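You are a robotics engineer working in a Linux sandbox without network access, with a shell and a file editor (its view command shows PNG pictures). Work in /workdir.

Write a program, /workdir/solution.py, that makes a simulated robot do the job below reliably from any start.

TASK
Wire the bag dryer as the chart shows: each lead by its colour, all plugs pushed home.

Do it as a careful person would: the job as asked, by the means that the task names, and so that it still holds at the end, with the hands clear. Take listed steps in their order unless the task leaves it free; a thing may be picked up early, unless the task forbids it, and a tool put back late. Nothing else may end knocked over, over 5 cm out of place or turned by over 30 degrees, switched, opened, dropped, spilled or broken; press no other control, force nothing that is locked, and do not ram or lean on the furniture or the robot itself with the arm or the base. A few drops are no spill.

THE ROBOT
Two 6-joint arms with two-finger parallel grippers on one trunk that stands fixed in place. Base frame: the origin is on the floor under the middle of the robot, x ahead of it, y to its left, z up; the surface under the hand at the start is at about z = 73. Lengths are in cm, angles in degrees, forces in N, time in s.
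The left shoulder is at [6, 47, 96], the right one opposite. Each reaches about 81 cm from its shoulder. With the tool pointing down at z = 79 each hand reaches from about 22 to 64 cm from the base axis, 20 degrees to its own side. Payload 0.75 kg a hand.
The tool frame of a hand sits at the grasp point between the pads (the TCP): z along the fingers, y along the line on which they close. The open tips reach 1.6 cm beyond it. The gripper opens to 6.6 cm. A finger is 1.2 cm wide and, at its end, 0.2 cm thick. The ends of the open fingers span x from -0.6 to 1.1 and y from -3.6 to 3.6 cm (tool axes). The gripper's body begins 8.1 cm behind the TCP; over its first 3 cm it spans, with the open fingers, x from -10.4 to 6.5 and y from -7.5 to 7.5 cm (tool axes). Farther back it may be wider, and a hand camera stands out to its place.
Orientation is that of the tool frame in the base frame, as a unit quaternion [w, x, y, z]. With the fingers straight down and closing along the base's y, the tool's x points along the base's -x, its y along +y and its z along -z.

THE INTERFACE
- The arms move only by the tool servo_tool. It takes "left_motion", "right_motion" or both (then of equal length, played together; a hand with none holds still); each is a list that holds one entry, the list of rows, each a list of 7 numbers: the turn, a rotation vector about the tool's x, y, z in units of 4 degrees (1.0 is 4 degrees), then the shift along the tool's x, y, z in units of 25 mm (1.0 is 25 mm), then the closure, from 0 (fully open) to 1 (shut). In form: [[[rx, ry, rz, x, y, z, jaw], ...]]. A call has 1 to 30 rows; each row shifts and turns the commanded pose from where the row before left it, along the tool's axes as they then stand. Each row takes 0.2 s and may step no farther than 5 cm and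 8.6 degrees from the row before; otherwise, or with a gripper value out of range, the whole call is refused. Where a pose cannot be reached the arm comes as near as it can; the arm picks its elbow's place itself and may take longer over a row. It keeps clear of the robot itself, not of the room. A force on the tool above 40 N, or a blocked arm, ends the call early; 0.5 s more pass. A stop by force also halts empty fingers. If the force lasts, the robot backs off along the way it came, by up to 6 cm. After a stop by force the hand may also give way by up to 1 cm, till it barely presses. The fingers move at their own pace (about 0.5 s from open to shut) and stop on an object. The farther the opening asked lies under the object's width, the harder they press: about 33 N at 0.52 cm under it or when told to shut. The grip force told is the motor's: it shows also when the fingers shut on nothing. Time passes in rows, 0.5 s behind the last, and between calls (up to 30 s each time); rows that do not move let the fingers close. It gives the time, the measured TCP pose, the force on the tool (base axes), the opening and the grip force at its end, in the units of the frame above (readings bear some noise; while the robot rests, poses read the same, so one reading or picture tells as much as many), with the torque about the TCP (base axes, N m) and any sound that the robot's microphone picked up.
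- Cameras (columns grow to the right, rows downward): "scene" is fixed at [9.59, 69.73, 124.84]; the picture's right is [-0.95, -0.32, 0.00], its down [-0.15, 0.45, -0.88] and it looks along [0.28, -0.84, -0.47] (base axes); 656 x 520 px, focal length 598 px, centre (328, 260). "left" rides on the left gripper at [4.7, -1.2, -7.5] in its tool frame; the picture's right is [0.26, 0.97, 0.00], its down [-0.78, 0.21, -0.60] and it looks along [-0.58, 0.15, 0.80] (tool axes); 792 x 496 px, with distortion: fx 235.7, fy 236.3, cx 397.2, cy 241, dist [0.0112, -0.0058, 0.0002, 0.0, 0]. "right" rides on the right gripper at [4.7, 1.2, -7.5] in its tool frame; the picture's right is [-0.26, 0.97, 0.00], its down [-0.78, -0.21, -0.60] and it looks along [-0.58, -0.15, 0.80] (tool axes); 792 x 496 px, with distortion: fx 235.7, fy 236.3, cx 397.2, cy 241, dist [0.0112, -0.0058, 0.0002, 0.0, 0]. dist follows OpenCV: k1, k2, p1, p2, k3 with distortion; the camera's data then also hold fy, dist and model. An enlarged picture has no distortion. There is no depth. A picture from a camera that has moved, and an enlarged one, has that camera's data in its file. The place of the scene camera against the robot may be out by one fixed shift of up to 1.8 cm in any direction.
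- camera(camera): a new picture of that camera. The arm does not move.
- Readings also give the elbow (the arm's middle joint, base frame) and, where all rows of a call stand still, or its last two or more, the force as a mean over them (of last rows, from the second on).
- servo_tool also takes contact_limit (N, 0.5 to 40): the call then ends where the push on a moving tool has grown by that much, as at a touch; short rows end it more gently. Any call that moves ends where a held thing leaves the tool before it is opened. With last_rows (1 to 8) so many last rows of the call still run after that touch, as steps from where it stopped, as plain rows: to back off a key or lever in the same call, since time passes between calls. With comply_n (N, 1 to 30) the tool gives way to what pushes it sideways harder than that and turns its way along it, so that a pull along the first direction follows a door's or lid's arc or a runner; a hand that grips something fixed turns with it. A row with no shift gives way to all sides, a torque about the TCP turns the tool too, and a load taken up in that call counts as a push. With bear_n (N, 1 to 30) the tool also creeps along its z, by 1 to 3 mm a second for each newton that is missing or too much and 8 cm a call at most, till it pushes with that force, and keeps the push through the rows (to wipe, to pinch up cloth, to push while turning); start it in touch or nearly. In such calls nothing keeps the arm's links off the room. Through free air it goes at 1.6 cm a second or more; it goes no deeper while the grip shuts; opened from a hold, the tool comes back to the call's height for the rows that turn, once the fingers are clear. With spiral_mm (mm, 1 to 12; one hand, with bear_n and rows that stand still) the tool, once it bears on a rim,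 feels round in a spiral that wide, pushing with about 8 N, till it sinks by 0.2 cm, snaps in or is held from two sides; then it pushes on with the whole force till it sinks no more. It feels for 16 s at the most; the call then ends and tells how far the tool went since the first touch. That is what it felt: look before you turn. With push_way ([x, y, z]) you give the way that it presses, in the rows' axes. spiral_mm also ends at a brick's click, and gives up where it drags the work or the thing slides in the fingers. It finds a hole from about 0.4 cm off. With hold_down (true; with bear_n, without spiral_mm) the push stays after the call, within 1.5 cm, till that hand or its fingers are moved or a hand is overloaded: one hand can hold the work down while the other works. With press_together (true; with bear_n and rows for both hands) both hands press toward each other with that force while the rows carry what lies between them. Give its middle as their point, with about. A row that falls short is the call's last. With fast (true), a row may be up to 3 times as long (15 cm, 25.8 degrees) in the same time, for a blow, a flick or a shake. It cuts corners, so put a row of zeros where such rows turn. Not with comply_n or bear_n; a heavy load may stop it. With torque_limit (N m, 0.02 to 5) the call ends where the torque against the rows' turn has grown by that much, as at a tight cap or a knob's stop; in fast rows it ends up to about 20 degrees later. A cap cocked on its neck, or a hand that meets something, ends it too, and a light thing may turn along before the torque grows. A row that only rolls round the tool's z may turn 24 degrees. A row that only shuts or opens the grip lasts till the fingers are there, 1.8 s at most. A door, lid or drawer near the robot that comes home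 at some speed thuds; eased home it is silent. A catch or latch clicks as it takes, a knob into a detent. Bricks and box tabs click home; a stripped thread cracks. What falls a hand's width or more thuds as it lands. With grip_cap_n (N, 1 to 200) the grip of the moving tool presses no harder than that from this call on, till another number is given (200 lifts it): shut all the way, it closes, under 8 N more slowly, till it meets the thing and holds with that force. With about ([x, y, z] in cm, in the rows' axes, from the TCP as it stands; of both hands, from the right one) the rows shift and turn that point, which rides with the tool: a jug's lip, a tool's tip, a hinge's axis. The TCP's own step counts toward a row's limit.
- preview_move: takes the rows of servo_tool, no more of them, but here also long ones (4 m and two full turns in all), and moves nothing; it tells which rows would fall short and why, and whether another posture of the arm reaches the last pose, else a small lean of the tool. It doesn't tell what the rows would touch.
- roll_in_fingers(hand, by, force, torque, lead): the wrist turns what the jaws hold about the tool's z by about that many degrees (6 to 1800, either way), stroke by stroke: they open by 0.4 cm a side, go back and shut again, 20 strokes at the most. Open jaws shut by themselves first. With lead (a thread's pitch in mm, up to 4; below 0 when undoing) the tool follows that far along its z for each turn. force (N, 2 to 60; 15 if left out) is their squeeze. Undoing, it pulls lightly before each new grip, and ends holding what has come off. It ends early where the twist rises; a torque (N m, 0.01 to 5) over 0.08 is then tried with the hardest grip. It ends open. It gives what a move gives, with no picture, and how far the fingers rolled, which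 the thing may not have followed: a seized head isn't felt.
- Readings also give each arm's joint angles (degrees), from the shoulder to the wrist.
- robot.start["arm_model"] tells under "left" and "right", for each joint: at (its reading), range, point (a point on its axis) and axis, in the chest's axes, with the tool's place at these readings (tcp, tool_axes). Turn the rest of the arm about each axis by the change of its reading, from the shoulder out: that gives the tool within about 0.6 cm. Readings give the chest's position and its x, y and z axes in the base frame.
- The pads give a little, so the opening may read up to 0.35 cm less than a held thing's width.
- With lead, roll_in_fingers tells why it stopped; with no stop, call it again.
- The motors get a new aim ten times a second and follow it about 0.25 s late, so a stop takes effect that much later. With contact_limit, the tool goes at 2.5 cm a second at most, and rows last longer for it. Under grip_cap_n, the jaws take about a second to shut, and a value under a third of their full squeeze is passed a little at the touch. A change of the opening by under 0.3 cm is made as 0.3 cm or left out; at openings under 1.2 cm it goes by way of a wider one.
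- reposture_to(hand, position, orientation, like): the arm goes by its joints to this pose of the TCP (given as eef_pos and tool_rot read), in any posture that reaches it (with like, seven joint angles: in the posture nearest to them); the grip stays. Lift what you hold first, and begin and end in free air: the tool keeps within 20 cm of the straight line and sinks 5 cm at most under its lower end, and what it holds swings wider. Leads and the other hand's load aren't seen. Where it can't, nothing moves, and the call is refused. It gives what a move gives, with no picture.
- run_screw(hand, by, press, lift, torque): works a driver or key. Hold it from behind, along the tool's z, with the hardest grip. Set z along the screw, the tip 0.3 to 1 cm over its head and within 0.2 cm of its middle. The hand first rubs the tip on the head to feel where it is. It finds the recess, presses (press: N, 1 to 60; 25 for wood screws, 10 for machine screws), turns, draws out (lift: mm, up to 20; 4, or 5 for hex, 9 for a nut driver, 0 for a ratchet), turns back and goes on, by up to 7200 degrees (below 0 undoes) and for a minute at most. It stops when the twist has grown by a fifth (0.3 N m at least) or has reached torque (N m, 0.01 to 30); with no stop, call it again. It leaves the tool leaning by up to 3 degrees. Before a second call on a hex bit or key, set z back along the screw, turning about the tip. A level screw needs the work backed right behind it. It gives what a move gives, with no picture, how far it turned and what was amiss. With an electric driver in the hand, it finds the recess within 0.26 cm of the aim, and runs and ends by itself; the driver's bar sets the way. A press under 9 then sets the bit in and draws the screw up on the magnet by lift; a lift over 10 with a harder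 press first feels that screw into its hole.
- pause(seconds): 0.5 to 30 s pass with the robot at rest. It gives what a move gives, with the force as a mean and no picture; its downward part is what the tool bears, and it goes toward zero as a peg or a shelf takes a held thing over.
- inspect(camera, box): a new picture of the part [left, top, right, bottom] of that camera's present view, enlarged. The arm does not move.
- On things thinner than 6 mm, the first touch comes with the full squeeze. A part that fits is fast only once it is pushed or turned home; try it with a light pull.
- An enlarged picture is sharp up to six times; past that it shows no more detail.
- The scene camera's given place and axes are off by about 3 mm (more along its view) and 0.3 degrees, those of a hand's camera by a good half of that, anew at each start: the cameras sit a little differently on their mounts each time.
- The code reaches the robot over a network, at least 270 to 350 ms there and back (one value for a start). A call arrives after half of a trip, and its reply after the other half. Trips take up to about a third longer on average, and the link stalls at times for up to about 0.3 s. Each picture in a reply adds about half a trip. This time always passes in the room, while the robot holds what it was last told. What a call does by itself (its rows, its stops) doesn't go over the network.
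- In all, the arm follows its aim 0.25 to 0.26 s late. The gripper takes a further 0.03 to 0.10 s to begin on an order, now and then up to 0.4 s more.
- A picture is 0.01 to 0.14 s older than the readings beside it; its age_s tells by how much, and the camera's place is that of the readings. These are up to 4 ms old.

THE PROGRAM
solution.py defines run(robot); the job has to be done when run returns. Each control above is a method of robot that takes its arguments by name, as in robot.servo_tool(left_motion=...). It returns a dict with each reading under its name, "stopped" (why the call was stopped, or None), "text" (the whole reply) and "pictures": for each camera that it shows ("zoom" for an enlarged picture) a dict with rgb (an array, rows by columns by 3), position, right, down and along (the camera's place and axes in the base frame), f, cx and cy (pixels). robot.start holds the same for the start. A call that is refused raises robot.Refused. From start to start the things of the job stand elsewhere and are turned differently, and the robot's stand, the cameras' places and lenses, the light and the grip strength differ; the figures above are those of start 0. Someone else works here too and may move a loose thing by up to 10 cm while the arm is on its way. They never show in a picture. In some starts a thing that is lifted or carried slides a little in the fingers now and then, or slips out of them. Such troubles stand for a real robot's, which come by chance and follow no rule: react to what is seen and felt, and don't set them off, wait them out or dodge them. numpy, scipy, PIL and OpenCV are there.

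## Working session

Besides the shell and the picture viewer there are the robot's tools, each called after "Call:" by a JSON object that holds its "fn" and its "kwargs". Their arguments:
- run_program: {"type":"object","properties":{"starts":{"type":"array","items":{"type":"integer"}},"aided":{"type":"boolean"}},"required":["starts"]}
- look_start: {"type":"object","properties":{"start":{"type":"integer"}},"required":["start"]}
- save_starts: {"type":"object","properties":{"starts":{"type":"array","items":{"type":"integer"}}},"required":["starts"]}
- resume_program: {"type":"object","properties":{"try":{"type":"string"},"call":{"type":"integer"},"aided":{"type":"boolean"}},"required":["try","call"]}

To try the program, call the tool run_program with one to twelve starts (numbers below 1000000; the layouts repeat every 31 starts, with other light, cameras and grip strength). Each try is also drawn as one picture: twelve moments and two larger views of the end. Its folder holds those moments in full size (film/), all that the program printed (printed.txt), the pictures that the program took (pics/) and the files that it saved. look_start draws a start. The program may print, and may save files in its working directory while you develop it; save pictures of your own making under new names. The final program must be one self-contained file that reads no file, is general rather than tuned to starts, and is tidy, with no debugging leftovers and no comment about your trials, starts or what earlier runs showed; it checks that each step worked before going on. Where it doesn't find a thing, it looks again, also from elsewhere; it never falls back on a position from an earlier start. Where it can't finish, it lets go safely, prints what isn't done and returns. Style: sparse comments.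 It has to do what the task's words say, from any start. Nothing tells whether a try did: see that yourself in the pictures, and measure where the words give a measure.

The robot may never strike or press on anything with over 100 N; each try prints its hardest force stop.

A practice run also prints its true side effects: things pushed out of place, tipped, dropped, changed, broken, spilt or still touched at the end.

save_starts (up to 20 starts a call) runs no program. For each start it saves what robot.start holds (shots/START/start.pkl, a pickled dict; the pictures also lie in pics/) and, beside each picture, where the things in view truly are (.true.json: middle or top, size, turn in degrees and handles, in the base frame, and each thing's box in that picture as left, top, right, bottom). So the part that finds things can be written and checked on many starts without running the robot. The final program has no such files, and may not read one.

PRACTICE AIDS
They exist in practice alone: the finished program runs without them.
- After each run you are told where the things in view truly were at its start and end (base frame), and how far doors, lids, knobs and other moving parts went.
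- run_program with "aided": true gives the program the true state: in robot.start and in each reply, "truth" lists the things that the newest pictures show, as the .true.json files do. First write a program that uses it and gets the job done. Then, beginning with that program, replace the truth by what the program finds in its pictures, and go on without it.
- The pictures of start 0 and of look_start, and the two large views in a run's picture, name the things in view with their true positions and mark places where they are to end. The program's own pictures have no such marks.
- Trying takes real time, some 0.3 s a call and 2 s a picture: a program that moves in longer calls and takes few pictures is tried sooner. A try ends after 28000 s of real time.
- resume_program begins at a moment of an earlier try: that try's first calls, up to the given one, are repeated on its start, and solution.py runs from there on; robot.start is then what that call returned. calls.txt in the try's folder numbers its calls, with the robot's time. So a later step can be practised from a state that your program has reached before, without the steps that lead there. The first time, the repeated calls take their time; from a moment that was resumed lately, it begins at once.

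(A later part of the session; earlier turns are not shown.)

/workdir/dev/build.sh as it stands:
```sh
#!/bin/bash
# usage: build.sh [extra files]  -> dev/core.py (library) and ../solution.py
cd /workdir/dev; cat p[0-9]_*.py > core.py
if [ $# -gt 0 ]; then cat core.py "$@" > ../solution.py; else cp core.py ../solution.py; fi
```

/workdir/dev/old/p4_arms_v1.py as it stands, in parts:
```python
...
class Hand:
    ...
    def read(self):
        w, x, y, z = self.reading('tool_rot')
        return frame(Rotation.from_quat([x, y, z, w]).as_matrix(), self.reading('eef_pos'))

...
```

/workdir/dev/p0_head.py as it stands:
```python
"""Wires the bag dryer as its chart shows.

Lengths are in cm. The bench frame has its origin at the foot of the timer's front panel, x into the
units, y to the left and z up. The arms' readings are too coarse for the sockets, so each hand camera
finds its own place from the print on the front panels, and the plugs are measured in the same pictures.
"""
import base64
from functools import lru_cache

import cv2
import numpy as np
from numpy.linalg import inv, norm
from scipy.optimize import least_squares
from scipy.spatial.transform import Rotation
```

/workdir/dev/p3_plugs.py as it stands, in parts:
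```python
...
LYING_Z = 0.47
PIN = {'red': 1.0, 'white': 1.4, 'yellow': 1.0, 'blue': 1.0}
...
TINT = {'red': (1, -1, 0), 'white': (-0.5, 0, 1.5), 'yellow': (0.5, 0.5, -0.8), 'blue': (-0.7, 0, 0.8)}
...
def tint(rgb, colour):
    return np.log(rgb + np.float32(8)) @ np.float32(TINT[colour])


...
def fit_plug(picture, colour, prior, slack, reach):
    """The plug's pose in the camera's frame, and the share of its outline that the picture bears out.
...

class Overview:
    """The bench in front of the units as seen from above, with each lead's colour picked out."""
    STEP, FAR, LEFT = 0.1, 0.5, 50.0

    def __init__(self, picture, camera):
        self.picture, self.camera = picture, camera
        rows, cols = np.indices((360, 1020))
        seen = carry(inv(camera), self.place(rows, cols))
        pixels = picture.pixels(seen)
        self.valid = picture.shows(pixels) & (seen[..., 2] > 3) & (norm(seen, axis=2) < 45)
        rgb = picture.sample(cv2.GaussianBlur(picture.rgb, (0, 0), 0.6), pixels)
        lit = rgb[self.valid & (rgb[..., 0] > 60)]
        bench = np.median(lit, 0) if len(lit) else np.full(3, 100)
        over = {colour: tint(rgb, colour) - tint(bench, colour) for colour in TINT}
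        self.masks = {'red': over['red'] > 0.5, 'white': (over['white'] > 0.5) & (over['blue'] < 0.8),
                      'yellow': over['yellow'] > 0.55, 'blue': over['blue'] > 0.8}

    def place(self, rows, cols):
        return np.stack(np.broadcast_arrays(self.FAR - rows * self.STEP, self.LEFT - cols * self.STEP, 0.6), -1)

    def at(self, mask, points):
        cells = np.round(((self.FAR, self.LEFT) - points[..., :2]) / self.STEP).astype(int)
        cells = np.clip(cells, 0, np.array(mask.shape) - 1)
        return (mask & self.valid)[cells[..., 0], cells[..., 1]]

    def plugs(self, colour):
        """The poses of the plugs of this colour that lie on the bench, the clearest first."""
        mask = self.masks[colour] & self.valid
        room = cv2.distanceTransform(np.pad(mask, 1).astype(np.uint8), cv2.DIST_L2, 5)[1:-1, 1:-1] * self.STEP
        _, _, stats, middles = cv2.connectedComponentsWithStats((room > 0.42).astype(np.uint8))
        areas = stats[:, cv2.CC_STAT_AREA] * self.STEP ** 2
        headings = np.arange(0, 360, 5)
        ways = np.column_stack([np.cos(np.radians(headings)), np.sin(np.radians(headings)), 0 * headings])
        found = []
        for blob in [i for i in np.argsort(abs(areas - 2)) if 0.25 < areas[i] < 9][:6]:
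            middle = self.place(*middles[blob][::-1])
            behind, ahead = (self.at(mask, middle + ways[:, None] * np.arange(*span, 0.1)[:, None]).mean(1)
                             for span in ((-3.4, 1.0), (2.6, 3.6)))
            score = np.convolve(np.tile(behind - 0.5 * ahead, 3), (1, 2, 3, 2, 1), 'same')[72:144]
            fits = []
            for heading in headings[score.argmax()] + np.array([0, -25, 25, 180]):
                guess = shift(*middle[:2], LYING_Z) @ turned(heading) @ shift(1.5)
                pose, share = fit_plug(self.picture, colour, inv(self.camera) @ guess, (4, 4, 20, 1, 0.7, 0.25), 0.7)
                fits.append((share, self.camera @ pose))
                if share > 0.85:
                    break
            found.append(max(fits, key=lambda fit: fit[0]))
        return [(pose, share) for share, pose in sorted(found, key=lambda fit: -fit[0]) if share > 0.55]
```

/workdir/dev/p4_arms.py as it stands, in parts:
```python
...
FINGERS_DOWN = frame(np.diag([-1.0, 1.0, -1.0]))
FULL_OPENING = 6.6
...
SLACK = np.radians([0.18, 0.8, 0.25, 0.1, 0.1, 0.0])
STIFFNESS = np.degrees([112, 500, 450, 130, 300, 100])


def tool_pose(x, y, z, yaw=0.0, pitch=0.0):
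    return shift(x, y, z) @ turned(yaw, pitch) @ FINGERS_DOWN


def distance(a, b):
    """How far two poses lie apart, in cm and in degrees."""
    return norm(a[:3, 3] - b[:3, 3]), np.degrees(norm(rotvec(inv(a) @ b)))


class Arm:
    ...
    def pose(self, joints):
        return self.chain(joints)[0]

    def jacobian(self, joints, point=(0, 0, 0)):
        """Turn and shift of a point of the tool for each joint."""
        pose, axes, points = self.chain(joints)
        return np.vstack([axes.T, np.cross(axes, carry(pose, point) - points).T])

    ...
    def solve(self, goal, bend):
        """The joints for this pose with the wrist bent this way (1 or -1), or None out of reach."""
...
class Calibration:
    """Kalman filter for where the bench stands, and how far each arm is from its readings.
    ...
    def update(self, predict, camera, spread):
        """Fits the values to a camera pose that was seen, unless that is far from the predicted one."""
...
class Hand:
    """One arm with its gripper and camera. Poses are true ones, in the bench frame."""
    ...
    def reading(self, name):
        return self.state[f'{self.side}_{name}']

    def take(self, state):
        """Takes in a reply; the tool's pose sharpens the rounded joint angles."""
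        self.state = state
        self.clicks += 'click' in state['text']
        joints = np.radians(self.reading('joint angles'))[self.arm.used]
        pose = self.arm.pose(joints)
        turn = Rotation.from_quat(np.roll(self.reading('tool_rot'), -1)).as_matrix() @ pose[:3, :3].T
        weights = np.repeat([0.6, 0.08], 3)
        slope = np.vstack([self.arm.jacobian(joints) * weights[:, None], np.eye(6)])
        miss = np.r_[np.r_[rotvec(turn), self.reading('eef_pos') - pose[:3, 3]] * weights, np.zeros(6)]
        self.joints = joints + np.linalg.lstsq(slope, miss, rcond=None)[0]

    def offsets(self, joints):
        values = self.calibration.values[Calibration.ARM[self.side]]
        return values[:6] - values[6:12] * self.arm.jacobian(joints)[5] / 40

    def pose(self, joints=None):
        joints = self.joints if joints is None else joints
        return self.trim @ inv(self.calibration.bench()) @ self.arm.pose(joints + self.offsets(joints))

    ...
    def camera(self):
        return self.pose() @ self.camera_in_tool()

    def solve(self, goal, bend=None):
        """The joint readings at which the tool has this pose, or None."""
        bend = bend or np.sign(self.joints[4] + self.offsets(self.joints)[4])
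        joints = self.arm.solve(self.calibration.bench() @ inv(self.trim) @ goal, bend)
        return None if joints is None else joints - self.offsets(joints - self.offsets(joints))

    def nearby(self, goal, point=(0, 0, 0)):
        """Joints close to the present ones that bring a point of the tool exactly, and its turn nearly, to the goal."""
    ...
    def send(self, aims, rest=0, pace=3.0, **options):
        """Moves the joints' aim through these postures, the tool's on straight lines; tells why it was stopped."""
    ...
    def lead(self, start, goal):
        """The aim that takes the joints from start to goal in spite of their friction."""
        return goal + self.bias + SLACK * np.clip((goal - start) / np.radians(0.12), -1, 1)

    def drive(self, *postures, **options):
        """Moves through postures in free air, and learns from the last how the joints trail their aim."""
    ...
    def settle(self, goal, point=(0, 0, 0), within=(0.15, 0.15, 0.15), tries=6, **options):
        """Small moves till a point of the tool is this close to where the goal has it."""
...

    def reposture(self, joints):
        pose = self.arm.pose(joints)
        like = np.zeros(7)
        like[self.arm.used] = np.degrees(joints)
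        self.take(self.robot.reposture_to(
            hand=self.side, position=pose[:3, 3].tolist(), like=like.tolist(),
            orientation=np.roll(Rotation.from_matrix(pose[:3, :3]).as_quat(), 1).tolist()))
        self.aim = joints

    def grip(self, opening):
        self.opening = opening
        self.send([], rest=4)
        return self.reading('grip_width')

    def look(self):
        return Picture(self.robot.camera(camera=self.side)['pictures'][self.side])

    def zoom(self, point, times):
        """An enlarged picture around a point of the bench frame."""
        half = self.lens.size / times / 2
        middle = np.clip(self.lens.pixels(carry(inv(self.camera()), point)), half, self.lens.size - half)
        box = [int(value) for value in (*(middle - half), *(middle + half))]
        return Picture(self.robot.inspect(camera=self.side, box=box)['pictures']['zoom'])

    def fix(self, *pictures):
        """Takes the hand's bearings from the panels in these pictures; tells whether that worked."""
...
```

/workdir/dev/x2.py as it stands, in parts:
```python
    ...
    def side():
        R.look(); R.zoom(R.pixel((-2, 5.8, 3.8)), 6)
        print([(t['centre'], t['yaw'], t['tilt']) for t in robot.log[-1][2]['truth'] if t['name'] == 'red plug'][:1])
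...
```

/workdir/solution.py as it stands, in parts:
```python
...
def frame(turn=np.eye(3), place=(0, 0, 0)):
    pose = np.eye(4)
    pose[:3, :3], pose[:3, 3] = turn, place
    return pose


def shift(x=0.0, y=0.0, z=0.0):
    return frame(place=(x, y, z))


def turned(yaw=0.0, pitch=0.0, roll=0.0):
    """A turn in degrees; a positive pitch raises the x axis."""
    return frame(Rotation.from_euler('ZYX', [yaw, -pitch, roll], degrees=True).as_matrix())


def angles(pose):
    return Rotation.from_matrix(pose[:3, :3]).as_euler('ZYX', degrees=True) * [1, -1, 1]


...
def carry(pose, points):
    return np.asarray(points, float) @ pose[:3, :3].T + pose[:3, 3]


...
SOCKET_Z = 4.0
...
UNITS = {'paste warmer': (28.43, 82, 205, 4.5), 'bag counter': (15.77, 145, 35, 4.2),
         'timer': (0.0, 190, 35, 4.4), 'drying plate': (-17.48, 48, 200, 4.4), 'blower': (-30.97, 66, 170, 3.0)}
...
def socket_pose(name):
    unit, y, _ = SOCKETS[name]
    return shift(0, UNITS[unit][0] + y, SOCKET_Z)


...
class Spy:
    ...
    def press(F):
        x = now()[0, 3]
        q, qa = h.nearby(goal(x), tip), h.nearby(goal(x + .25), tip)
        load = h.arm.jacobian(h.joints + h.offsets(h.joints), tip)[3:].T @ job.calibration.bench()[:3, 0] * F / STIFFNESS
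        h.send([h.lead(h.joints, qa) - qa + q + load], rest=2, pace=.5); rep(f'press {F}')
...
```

View /workdir/runs/012_start0/film.png

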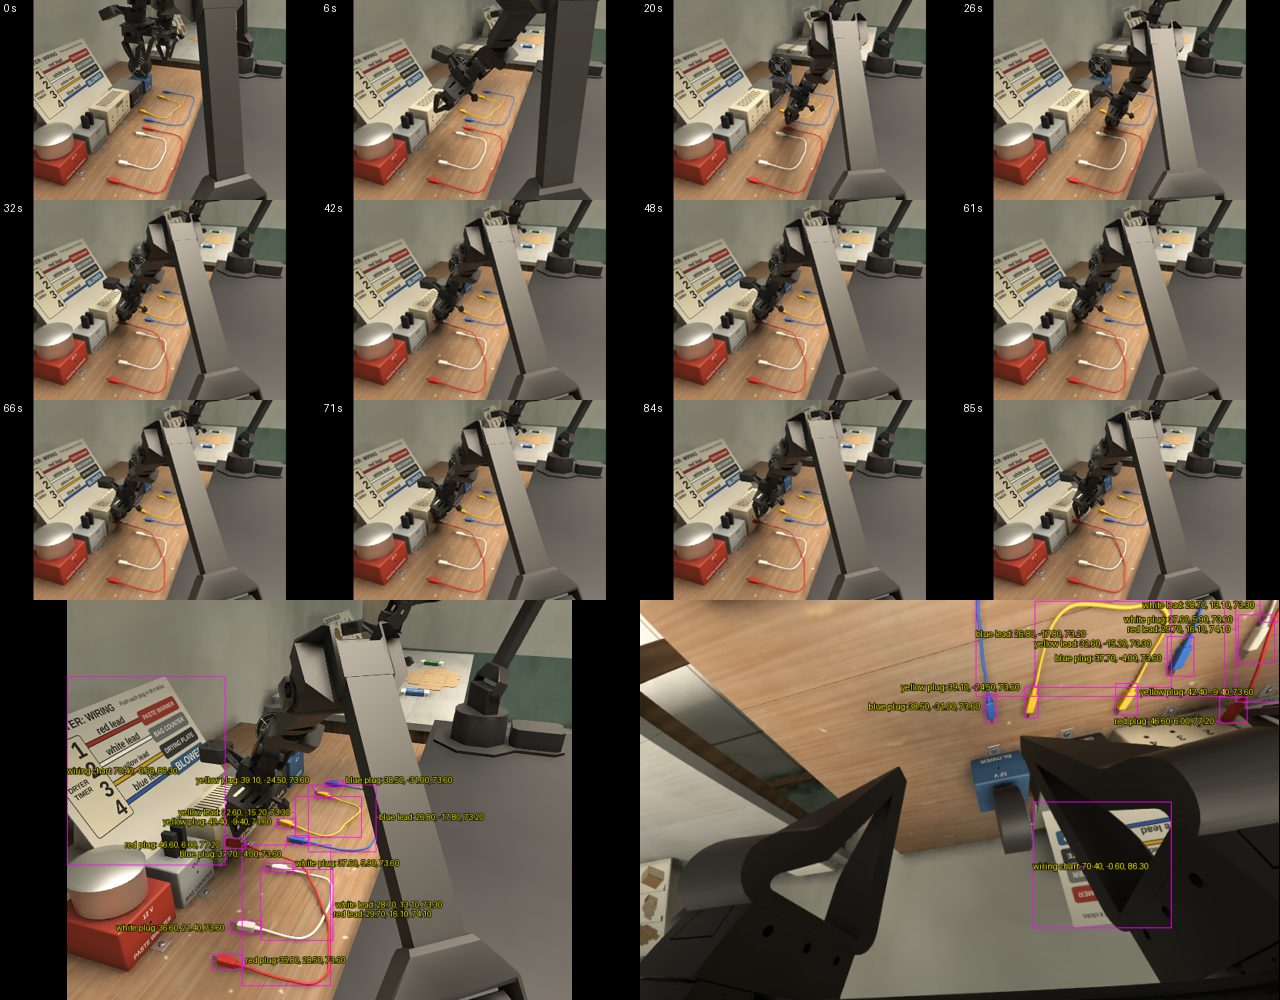

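```bash
cd /workdir/dev; python3 - <<'E'
s=open('p4_arms.py').read()
s=s.replace("self.clicks += 'click' in state['text']","self.clicks += 'snap' in state['text'] or 'click' in state['text']")
s=s.replace('''    def reposture(self, joints):
''','''    def press(self, goal, point, force):
        """Pushes a point of the tool along the bench's x with this force, while it keeps the goal's y, z and turn."""
        here = shift(carry(self.pose(), point)[0] - carry(goal, point)[0]) @ goal
        joints, deeper = self.nearby(here, point), self.nearby(shift(0.25 if force else 0) @ here, point)
        levers = self.arm.jacobian(self.joints + self.offsets(self.joints), point)[3:].T @ self.calibration.bench()[:3, :3]
        # The soft waist may be wound up only so far; beyond that the socket has to bear a push from the side.
        waist = levers[0, 0] * force
        aside = (np.clip(waist, -WAIST_TORQUE, WAIST_TORQUE) - waist) / levers[0, 1]
        load = levers @ (force, aside, 0) / STIFFNESS
        return self.send([self.lead(self.joints, deeper) - deeper + joints + load], rest=2, pace=0.7)

    def reposture(self, joints):
''')
s=s.replace("STIFFNESS = np.degrees([112, 500, 450, 130, 300, 100])\n","STIFFNESS = np.degrees([112, 500, 450, 130, 300, 100])\nWAIST_TORQUE = 600\n")
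open('p4_arms.py','w').write(s)
s=open('p3_plugs.py').read()
a=s.index("class Overview:")
s=s[:a]+'''def colour_masks(rgb, valid):
    """Where each lead's colour shows, judged against the bench that fills most of the valid part."""
    lit = rgb[valid & (rgb[..., 0] > 60)]
    bench = np.median(lit, 0) if len(lit) else np.full(3, 100)
    over = {colour: tint(rgb, colour) - tint(bench, colour) for colour in TINT}
    masks = {'red': over['red'] > 0.5, 'white': (over['white'] > 0.5) & (over['blue'] < 0.8),
             'yellow': over['yellow'] > 0.55, 'blue': over['blue'] > 0.8}
    return masks


'''+s[a:]
a=s.index("        lit = rgb[self.valid"); b=s.index("    def place(")
s=s[:a]+"        self.masks = {colour: mask & self.valid for colour, mask in colour_masks(rgb, self.valid).items()}\n\n"+s[b:]
s=s.replace("return (mask & self.valid)[cells","return mask[cells").replace("mask = self.masks[colour] & self.valid","mask = self.masks[colour]")
s=s.replace('''    def plugs(self, colour):
''','''    def room(self, colour):
        """How far each place is from the leads of other colours."""
        others = np.any([mask for other, mask in self.masks.items() if other != colour], 0)
        _, labels, stats, _ = cv2.connectedComponentsWithStats(others.astype(np.uint8))
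        others &= (stats[:, 2:4].max(1) * self.STEP > 2.5)[labels]
        return cv2.distanceTransform((~others).astype(np.uint8), cv2.DIST_L2, 5) * self.STEP

    def plugs(self, colour):
''')
s=s.replace("return [(pose, share) for share, pose in sorted(found, key=lambda fit: -fit[0]) if share > 0.55]","return [pose for share, pose in sorted(found, key=lambda fit: -fit[0]) if share > 0.55]")
open('p3_plugs.py','w').write(s)
E
cat > p5_job.py <<'E'

# ---------------------------------------------------------------- the job

READY_OPENING, SAFE_Z, CARRY_Z, HOME_X = 2.9, 12.0, 7.0, 0.08
# the gripper's outer points in the tool frame, from the fingertips back
GRIPPER = np.array([(x, y * side, z) for side in (-1, 1) for x, y, z in (
    (-0.6, 1.8, 1.6), (1.1, 1.8, 1.6), (-2.2, 4.5, -3), (2, 4.5, -3), (-4, 7.5, -8.1), (6.5, 7.5, -8.1),
    (-7, 3, -8.1), (-10.4, 3, -8.1))])


def note(*words):
    pass


class Trouble(Exception):
    """A step did not work; the hand is to let go, and the plug to be looked for anew."""


def grasp_pose(pitch):
    """The tool's pose in the plug's frame, with the fingertips just clear of the bench."""
    return tool_pose(-1.5, 0, 1.1 * np.sin(np.radians(pitch)) - 0.46, 0, pitch) @ shift(z=-1.6)


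def level(plug):
    return shift(*plug[:3, 3]) @ turned(angles(plug)[0])


def body_line(plug):
    return carry(plug, [(x, 0, 0) for x in (0, -1.5, -3)])


def intrusion(tool):
    """How deep the gripper would reach into the units."""
    x, y, z = carry(tool, GRIPPER).T
    fan = np.where(abs(y - UNITS['blower'][0]) < 6, np.minimum(x - 0.3, 17 - z), 0)
    return max(0, np.minimum(x + 0.3, 11.5 - z).max(), fan.max())


class Job:
    def __init__(self, robot):
        self.robot, self.calibration = robot, Calibration()
        self.hands = [Hand(robot, side, self.calibration) for side in ('left', 'right')]
        self.parked = set()
        self.colour, self.partner = {}, {}
        self.plugs, self.home, self.moves, self.failures = {}, set(), Counter(), Counter()
        self.view = None

    def wire(self, colour, port, device):
        self.colour.update({port: colour, device: colour})
        self.partner.update({port: device, device: port})

    def open_sockets(self):
        return [socket for socket in self.colour if socket not in self.home]

    # moving the empty hands

    def travel(self, hand, goal, bend=None, opening=None):
        """Takes the empty hand to the goal, over the leads and clear of the units; tells whether it got there."""
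        def above(pose):
            return shift(min(0, -7 - pose[0, 3]), 0, max(0, SAFE_Z - pose[2, 3])) @ pose

        bend = bend or min((1, -1), key=lambda way: hand.arm.strain(hand.solve(goal, way)) - 0.2 * way)
        over, end = hand.solve(above(goal), bend), hand.solve(goal, bend)
        if end is None:
            return False
        if hand.pose()[2, 3] < SAFE_Z - 2:
            hand.drive(hand.nearby(hand.pose() @ shift(z=-2)), hand.nearby(above(hand.pose())))
        hand.opening, hand.trim = opening or hand.opening, np.eye(4)
        over = end if over is None else over
        self.parked.discard(hand)
        if hand.joints[4] * over[4] < 0 or abs(hand.joints - over)[3] > 2:
            hand.reposture(over)
        hand.drive(over, end, rest=1)
        if distance(hand.pose(), goal)[0] > 2 or distance(hand.pose(), goal)[1] > 6:
            note('off', hand.pose()[:3, 3], goal[:3, 3], np.degrees(hand.joints), np.degrees(end))
            hand.reposture(over)
            hand.drive(end, rest=1)
        return distance(hand.pose(), goal)[0] < 2

    def park(self, hand):
        if hand not in self.parked:
            self.travel(hand, inv(self.calibration.bench()) @ tool_pose(30, 34 * hand.sign, 98, 0, 0), 1)
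            self.parked.add(hand)

    def use(self, hand):
        self.park(self.hands[hand.side == 'left'])

    def viewpoint(self, hand, x, y, z, yaw, pitch):
        """Goes to look from there, or as near to it as this hand reaches with ease."""
        self.use(hand)
        y = hand.sign * max(hand.sign * y, -hand.sign * self.calibration.values[1])
        return self.travel(hand, tool_pose(x, y, z, yaw, pitch), opening=FULL_OPENING)

    # looking

    def calibrate(self, hand):
        for y, z, yaw, pitch in ((18, 19, 0, 40), (22, 12, -8, 45), (12, 10, 8, 45), (6, 16, 0, 40), (28, 15, 0, 40),
                                 (15, 22, 0, 30)):
            if hand.fixes < 3 and self.viewpoint(hand, -13, y * hand.sign, z, yaw * hand.sign, pitch):
                note(hand.side, 'fix', hand.fix(hand.look()), np.degrees(hand.joints))
        return hand.fixes > 0

    def survey(self, hand, x=-19, y=15, z=17, yaw=0):
        if self.viewpoint(hand, x, y * hand.sign, z, yaw * hand.sign, 20):
            picture = hand.look()
            hand.fix(picture)
            self.notice(Overview(picture, hand.camera()))

    def notice(self, view):
        """Notes the loose plugs in this view under the sockets that they are to go to."""
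        self.view = view
        for colour in TINT:
            sockets = sorted((socket for socket in self.open_sockets() if self.colour[socket] == colour),
                             key=lambda socket: socket_pose(socket)[1, 3])
            plugs = sorted(view.plugs(colour)[:len(sockets)] if sockets else [], key=lambda plug: plug[1, 3])
            if 0 < len(plugs) < len(sockets):
                sockets = [min(sockets, key=lambda s: distance(self.plugs.get(s, socket_pose(s)), plugs[0])[0])]
            self.plugs.update(zip(sockets, plugs))
            if plugs:
                note('seen', colour, *[(s, p[:3, 3], round(angles(p)[0])) for s, p in zip(sockets, plugs)])

    def search(self):
        """Looks from one place after another till every loose plug is known."""
        for x, y, z, yaw in ((-19, 15, 17, 0), (-21, 27, 17, 0), (-14, 5, 15, 0), (-12, 20, 13, 25), (-22, 8, 24, 0)):
            for hand in self.hands:
                missing = [socket for socket in self.open_sockets() if socket not in self.plugs]
                if any(socket_pose(socket)[1, 3] * hand.sign > 0 for socket in missing):
                    self.survey(hand, x, y, z, yaw)

    def measure(self, hand, colour, plug, slack, reach):
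        """The plug's pose from a close look, how well that is borne out, and the wide picture."""
        wide = hand.look()
        seen, _ = fit_plug(wide, colour, inv(hand.camera()) @ plug, slack, reach)
        close = hand.zoom(carry(hand.camera() @ seen, (-1.7, 0, 0)), 4)
        seen, share = fit_plug(close, colour, seen, np.minimum(slack, (3, 3, 3, 0.4, 0.3, 0.4)), 0.15)
        fixed = hand.fix(wide)
        plug = hand.camera() @ seen
        note('measure', fixed, plug[:3, 3], angles(plug), share)
        return plug, share, wide

    # choosing

    def lane(self, socket):
        """Points below which the lead hangs once it is in this socket."""
        y = socket_pose(socket)[1, 3]
        way = np.sign(socket_pose(self.partner[socket])[1, 3] - y)
        return np.array([(x, y + way * max(0, -x - 8) ** 2 / 25, LYING_Z) for x in range(-2, -18, -1)])

    def lane_gap(self, socket, plug):
        return norm(self.lane(socket)[:, None] - body_line(plug), axis=2).min()

    def blockers(self, socket):
        return [other for other, plug in self.plugs.items()
                if self.colour[other] != self.colour[socket] and self.lane_gap(socket, plug) < 2.6 and self.moves[other] < 2]

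    def free_places(self, socket):
        """Places near the plug where it could lie clear of the other leads, the best first."""
        plug, colour = level(self.plugs[socket]), self.colour[socket]
        room, places = self.view.room(colour), []
        partner = self.partner[socket]
        far_end = carry(self.plugs.get(partner, socket_pose(partner)), (-4, 0, 0))
        span = 1.35 * distance(socket_pose(socket), socket_pose(partner))[0]
        for x in np.arange(-15, -3.9, 1):
            for y in plug[1, 3] + np.arange(-9, 9.1, 0.75):
                place = shift(x, y, LYING_Z)
                gaps = [self.view.at(room, body_line(place)).min() + 0.3]
                gaps += [self.lane_gap(other, place) for other in self.colour if self.colour[other] != colour]
                gaps += [norm(body_line(lying)[:, None] - body_line(place), axis=2).min() - 0.5
                         for other, lying in self.plugs.items() if other != socket]
                reach, way = norm(carry(place, (-4, 0, 0)) - far_end), distance(place, plug)[0]
                cost = 0.08 * way + 0.02 * distance(place, socket_pose(socket))[0] - min(*gaps, 3.6)
                places.append((cost + 0.3 * max(0, reach - span, 8 - reach), place))
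        places.sort(key=lambda place: place[0])
        note('free', places[0][0], places[0][1][:3, 3])
        return [place for _, place in places]

    def plan(self, plug, goal, into_socket):
        """The easiest way to take the plug to the goal, as (cost, hand, wrist bend, grasp, goal)."""
        options = []
        for hand, bend in product(self.hands, (1, -1)):
            for pitch in (25, 30, 35) if into_socket else (10, 18, 25, 35):
                grasp = grasp_pose(pitch)
                cost = max(hand.arm.strain(hand.solve(shift(z=z) @ level(plug) @ grasp, bend)) for z in (0, 4))
                cost += 8 * intrusion(level(plug) @ grasp) + abs(pitch - 25) / 100 - 0.1 * bend
                for roll in (0, 10, 20) if into_socket and cost < np.inf else (0,):
                    end = goal @ turned(roll=-roll * hand.sign)
                    strain = max(hand.arm.strain(hand.solve(shift(x) @ end @ grasp, bend)) for x in (-3, 0.5))
                    lever = abs((self.calibration.bench() @ end)[1, 3] - hand.arm.points[0, 1])
                    options.append((cost + strain + 8 * intrusion(end @ grasp) + roll / 40 + lever / 40, hand, bend, grasp, end))
        best = min(options, key=lambda option: option[0])
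        note('plan', best[0], best[1].side, best[2], angles(best[3] @ FINGERS_DOWN)[1], angles(best[4])[2])
        return best

    # handling a plug

    def hover(self, hand, socket, bend, grasp):
        """Stands over the plug and measures it; also tells how near another lead comes to it."""
        colour = self.colour[socket]
        self.use(hand)
        for _ in range(3):
            due = self.plugs.pop(socket)
            if not self.travel(hand, shift(z=3.5) @ level(due) @ grasp, bend, READY_OPENING):
                raise Trouble('the hand does not get to the plug')
            plug, share, wide = self.measure(hand, colour, due, (6, 6, 12, 1, 1, 0.5), 0.8)
            view = Overview(wide, hand.camera())
            if share > 0.55:
                self.plugs[socket] = plug
                if distance(level(plug), level(due))[0] < 1.2 and distance(level(plug), level(due))[1] < 15:
                    return plug, view.at(view.room(colour), body_line(plug)).min()
            else:
                near = [plug for plug in view.plugs(colour) if distance(plug, due)[0] < 6]
                if not near:
                    break
                self.plugs[socket] = near[0]
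        raise Trouble('the plug is not where it was')

    def grasp(self, hand, plug, grasp):
        """Takes hold of the plug; gives its pose in the tool's frame."""
        goal, tips = level(plug) @ grasp, (0, 0, 1.6)
        hand.settle(shift(z=1.4) @ goal, tips, (0.3, 0.25, 0.4), 3)
        hand.settle(goal, tips, (0.2, 0.25, 0.1), 4)
        miss = carry(inv(level(plug)), carry(hand.pose(), tips)) - carry(grasp, tips)
        note('down', miss, hand.force())
        if (abs(miss) > (0.5, 0.6, 0.35)).any():
            raise Trouble('the fingers do not get down beside the plug')
        held = inv(hand.pose()) @ level(plug)
        width = hand.grip(0)
        if not 0.9 < width < 1.7:
            raise Trouble(f'the fingers shut to {width:.1f} cm')
        return shift(y=-carry(held, (-1.5, 0, 0))[1]) @ held

    def convey(self, hand, held, *places):
        """Carries the held plug through these poses."""
        postures = [hand.solve(place @ inv(held)) for place in places]
        if any(joints is None for joints in postures):
            raise Trouble('the way is out of reach')
        stopped = hand.drive(*postures, pace=1.2, rest=1)
        if stopped or hand.reading('grip_width') < 0.9:
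            raise Trouble(stopped or 'the plug has slipped out')

    def lift(self, hand, held, toward, height):
        plug = hand.pose() @ held
        back = min(0, -3.2 - plug[0, 3])
        way = (toward[:3, 3] - plug[:3, 3]) * (0.25, 0.25, 0)
        return shift(back / 2, 0, 1.3) @ plug, shift(min(way[0], -3.2 - plug[0, 3]), way[1], height - plug[2, 3]) @ plug

    def lay_down(self, hand, held, place):
        self.convey(hand, held, shift(z=2) @ place, shift(z=0.7) @ place)
        hand.settle(shift(z=0.08) @ place @ inv(held), carry(held, (-1.5, 0, 0)), (0.6, 0.6, 0.15), 3)
        self.let_go(hand)

    def let_go(self, hand):
        hand.grip(2.5)
        hand.drive(hand.nearby(shift(z=1.5) @ hand.pose() @ shift(z=-2.5)), pace=1, rest=1)

    def move_aside(self, socket):
        self.moves[socket] += 1
        for place in self.free_places(socket)[:40:4]:
            cost, hand, bend, grasp, _ = self.plan(self.plugs[socket], place, False)
            if cost < 8:
                break
        else:
            raise Trouble('the plug cannot be reached')
        plug, _ = self.hover(hand, socket, bend, grasp)
        held = self.grasp(hand, plug, grasp)
        self.convey(hand, held, *self.lift(hand, held, place, 2.5))
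        self.lay_down(hand, held, place)
        self.plugs[socket] = place
        self.survey(hand)

    def enter(self, hand, colour, held, home):
        """Brings the pin into the socket's mouth; gives the plug's pose in the tool's frame, and the pin's goal."""
        pin = PIN[colour]
        for aside in ((0, 0), (0, 0), (0, 0.12), (0, -0.12), (0.12, 0), (-0.12, 0)):
            plug, share, _ = self.measure(hand, colour, hand.pose() @ held, (2, 6, 2, 0.5, 0.2, 0.3), 0.6)
            held = inv(hand.pose()) @ plug
            if share < 0.35:
                raise Trouble('the plug is not seen in the fingers')
            goal, tip = shift(-pin, *aside) @ home @ inv(held), carry(held, (pin, 0, 0))

            def miss():
                return carry(hand.pose(), tip) - carry(goal, tip)

            for depth in (-0.85, -0.45, -0.3, -0.15):
                hand.drive(hand.nearby(shift(depth) @ goal, tip))
                note('approach', miss())
                if depth > -0.5 and norm(miss()[1:]) < 0.07:
                    break
            hand.drive(hand.nearby(shift(0.12) @ goal, tip))
            note('touch', miss())
            for force in (2, 4, 6):
                hand.press(goal, tip, force)
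                note('feel', force, miss(), hand.force())
                if miss()[0] > 0.36 and norm(miss()[1:]) < 0.25:
                    return held, goal
                if norm(miss()[1:]) > 0.25:
                    break
            hand.press(goal, tip, 0)
            hand.drive(hand.nearby(shift(-1.6) @ goal, tip), hand.nearby(shift(-1.3) @ goal, tip), pace=0.7, rest=1)
        raise Trouble('the pin does not find the socket')

    def push_home(self, hand, colour, held):
        pin = PIN[colour]
        goal, tip, clicks = hand.pose(), carry(held, (pin, 0, 0)), hand.clicks
        for force in range(6, 31, 3):
            hand.press(goal, tip, force)
            depth = carry(hand.pose(), tip)[0]
            note('push', force, carry(hand.pose(), tip) - (0, *carry(goal, tip)[1:]), distance(goal, hand.pose())[1], hand.force())
            if hand.clicks > clicks or depth > pin + 0.5:
                break
        hand.press(hand.pose(), tip, 0)
        return hand.clicks > clicks

    def gap(self, hand, socket):
        """How far the plug stands out of its socket; None if it is not seen there."""
        colour = self.colour[socket]
        fits = [self.measure(hand, colour, shift(-0.1) @ socket_pose(socket), (10, 0.7, 0.7, 0.6, 0.08, 0.05), 0.5)]
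        plug, share, _ = fits[0]
        return HOME_X - plug[0, 3] if share > 0.4 else None

    def connect(self, socket):
        colour = self.colour[socket]
        cost, hand, bend, grasp, home = self.plan(self.plugs[socket], socket_pose(socket), True)
        if cost > 8:
            return self.move_aside(socket)
        plug, room = self.hover(hand, socket, bend, grasp)
        note('room', room)
        held = self.grasp(hand, plug, grasp)
        ready = shift(-PIN[colour] - 1.3) @ home
        del self.plugs[socket]
        self.convey(hand, held, *self.lift(hand, held, ready, CARRY_Z), shift(-1.2, 0, CARRY_Z - SOCKET_Z) @ ready,
                    shift(-1.2, 0, 0.2) @ ready, ready)
        held, _ = self.enter(hand, colour, held, home)
        clicked = self.push_home(hand, colour, held)
        self.let_go(hand)
        gap = self.gap(hand, socket)
        note('RESULT', socket, clicked, gap)
        if clicked:
            self.home.add(socket)
        self.survey(hand)

    def step(self):
        self.search()
        ready = [socket for socket in self.open_sockets() if socket in self.plugs and self.failures[socket] < 4]
        if not ready:
            return False
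        socket = min(ready, key=lambda s: (len(self.blockers(s)) > 0, distance(socket_pose(s), socket_pose(self.partner[s]))[0], s.isdigit()))
        blockers = self.blockers(socket)
        note('=== next', socket, blockers)
        try:
            if blockers:
                socket = blockers[0]
                self.move_aside(socket)
            else:
                self.connect(socket)
        except Trouble as trouble:
            note('TROUBLE', socket, trouble)
            self.failures[socket] += 1
            self.plugs.pop(socket, None)
            for hand in self.hands:
                if hand not in self.parked:
                    self.let_go(hand)
        return True

    def work(self):
        for hand in self.hands:
            self.calibrate(hand)
        for colour, port, device in (('red', '1', 'paste warmer'), ('white', '2', 'bag counter'),
                                     ('yellow', '3', 'drying plate'), ('blue', '4', 'blower')):
            self.wire(colour, port, device)
        for _ in range(30):
            if not self.step():
                break
        for hand in self.hands:
            self.park(hand)
        note('DONE', sorted(self.home))
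E
sed -i 's/^from functools import lru_cache/from collections import Counter\nfrom functools import lru_cache\nfrom itertools import product/' p0_head.py
cat > x7.py <<'E'

def trial(robot):
    Job(robot).work()
E
./build.sh d_log.py x7.py; python3 -m pyflakes ../solution.py 2>&1 | head
```

```text
python3.13: No module named pyflakes
```

Call:
{"fn": "run_program", "kwargs": {"starts": [0], "aided": true}}

```text
start 0: the program crashed; ended at 50 s after 26 calls; force stops 0; side effects: none; picture: runs/013_start0/film.png
truly, at the start (base frame, cm): red lead middle [24.5, 15.0, 73.2]; red plug middle [36.0, 1.5, 73.6], turned -90.0 degrees; red plug middle [35.8, 28.5, 73.6], turned -90.0 degrees; white lead middle [28.7, 13.1, 73.3]; white plug middle [37.6, 5.9, 73.6], turned -86.0 degrees; white plug middle [36.6, 21.4, 73.6], turned -86.0 degrees; yellow lead middle [32.6, -15.2, 73.3]; yellow plug middle [42.4, -9.4, 73.6], turned -102.0 degrees; yellow plug middle [39.1, -24.5, 73.6], turned -102.0 degrees; blue lead middle [26.8, -17.8, 73.2]; blue plug middle [37.7, -4.0, 73.6], turned -88.0 degrees; blue plug middle [38.5, -31.0, 73.6], turned -88.0 degrees; wiring chart middle [70.4, -0.6, 86.3], turned -88.0 degrees
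truly, at the end (base frame, cm): red lead middle [24.5, 15.0, 73.2]; red plug middle [36.0, 1.5, 73.6], turned -90.0 degrees; red plug middle [35.8, 28.5, 73.6], turned -90.0 degrees; white lead middle [28.7, 13.1, 73.3]; white plug middle [37.6, 5.9, 73.6], turned -86.0 degrees; white plug middle [36.6, 21.4, 73.6], turned -86.0 degrees; yellow lead middle [32.6, -15.2, 73.3]; yellow plug middle [42.4, -9.4, 73.6], turned -102.0 degrees; yellow plug middle [39.1, -24.5, 73.6], turned -102.0 degrees; blue lead middle [26.8, -17.8, 73.2]; blue plug middle [37.7, -4.0, 73.6], turned -88.0 degrees; blue plug middle [38.5, -31.0, 73.6], turned -88.0 degrees; wiring chart middle [70.4, -0.6, 86.3], turned -88.0 degrees
15] right fix True [ 66.26  29.58 108.6  -62.41  51.82 121.49]
[19] seen red ('1', array([-10.6 ,   1.55,   0.45]), 0) ('paste warmer', array([-10.72,  28.49,   0.41]), 0)
[19] seen white ('2', array([-9.14,  5.95,  0.39]), 3) ('bag counter', array([-10.01,  21.54,   0.27]), 5)
[19] seen blue ('4', array([-8.89, -3.81,  0.51]), 2)
[22] seen red ('1', array([-10.67,   1.51,   0.5 ]), 0)
[22] seen white ('2', array([-9.09,  6.14,  0.32]), 4)
[22] seen blue ('blower', array([ -8.11, -30.87,   0.41]), 1) ('4', array([-8.9 , -3.91,  0.48]), 1)
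[24] seen red ('1', array([-10.71,   1.4 ,   0.57]), 1)
[24] seen white ('2', array([-8.96,  6.38,  0.25]), 4)
[24] seen yellow ('drying plate', array([ -7.38, -24.68,   0.26]), -10)
[24] seen blue ('blower', array([ -8.07, -30.9 ,   0.38]), 2) ('4', array([-8.9 , -3.99,  0.51]), 1)
Traceback (most recent call last):
  File "solution.py", line 1168, in run
    try: trial(SPY)
         ~~~~~^^^^^
  File "solution.py", line 1172, in trial
    Job(robot).work()
    ~~~~~~~~~~~~~~~^^
  File "solution.py", line 1078, in work
    if not self.step():
           ~~~~~~~~~^^
  File "solution.py", line 1049, in step
    self.search()
    ~~~~~~~~~~~^^
  File "solution.py", line 834, in search
    self.survey(hand, x, y, z, yaw)
    ~~~~~~~~~~~^^^^^^^^^^^^^^^^^^^^
  File "solution.py", line 813, in survey
    self.notice(Overview(picture, hand.camera()))
    ~~~~~~~~~~~^^^^^^^^^^^^^^^^^^^^^^^^^^^^^^^^^^
  File "solution.py", line 821, in notice
    plugs = sorted(view.plugs(colour)[:len(sockets)] if sockets else [], key=lambda plug: plug[1, 3])
                   ~~~~~~~~~~^^^^^^^^
  File "solution.py", line 418, in plugs
    pose, share = fit_plug(self.picture, colour, inv(self.camera) @ guess, (4, 4, 20, 1, 0.7, 0.25), 0.7)
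                  ~~~~~~~~^^^^^^^^^^^^^^^^^^^^^^^^^^^^^^^^^^^^^^^^^^^^^^^^^^^^^^^^^^^^^^^^^^^^^^^^^^^^^^^
  File "solution.py", line 342, in fit_plug
    points, pixels, normals = plug_outline(picture, pose)
                              ~~~~~~~~~~~~^^^^^^^^^^^^^^^
  File "solution.py", line 305, in plug_outline
    point = points[i] + (points[(i + 1) % len(points)] - points[i]) * (along - ends[i]) / norm(sides[i])
            ~~~~~~^^^
IndexError: index 29 is out of bounds for axis 0 with size 29
```

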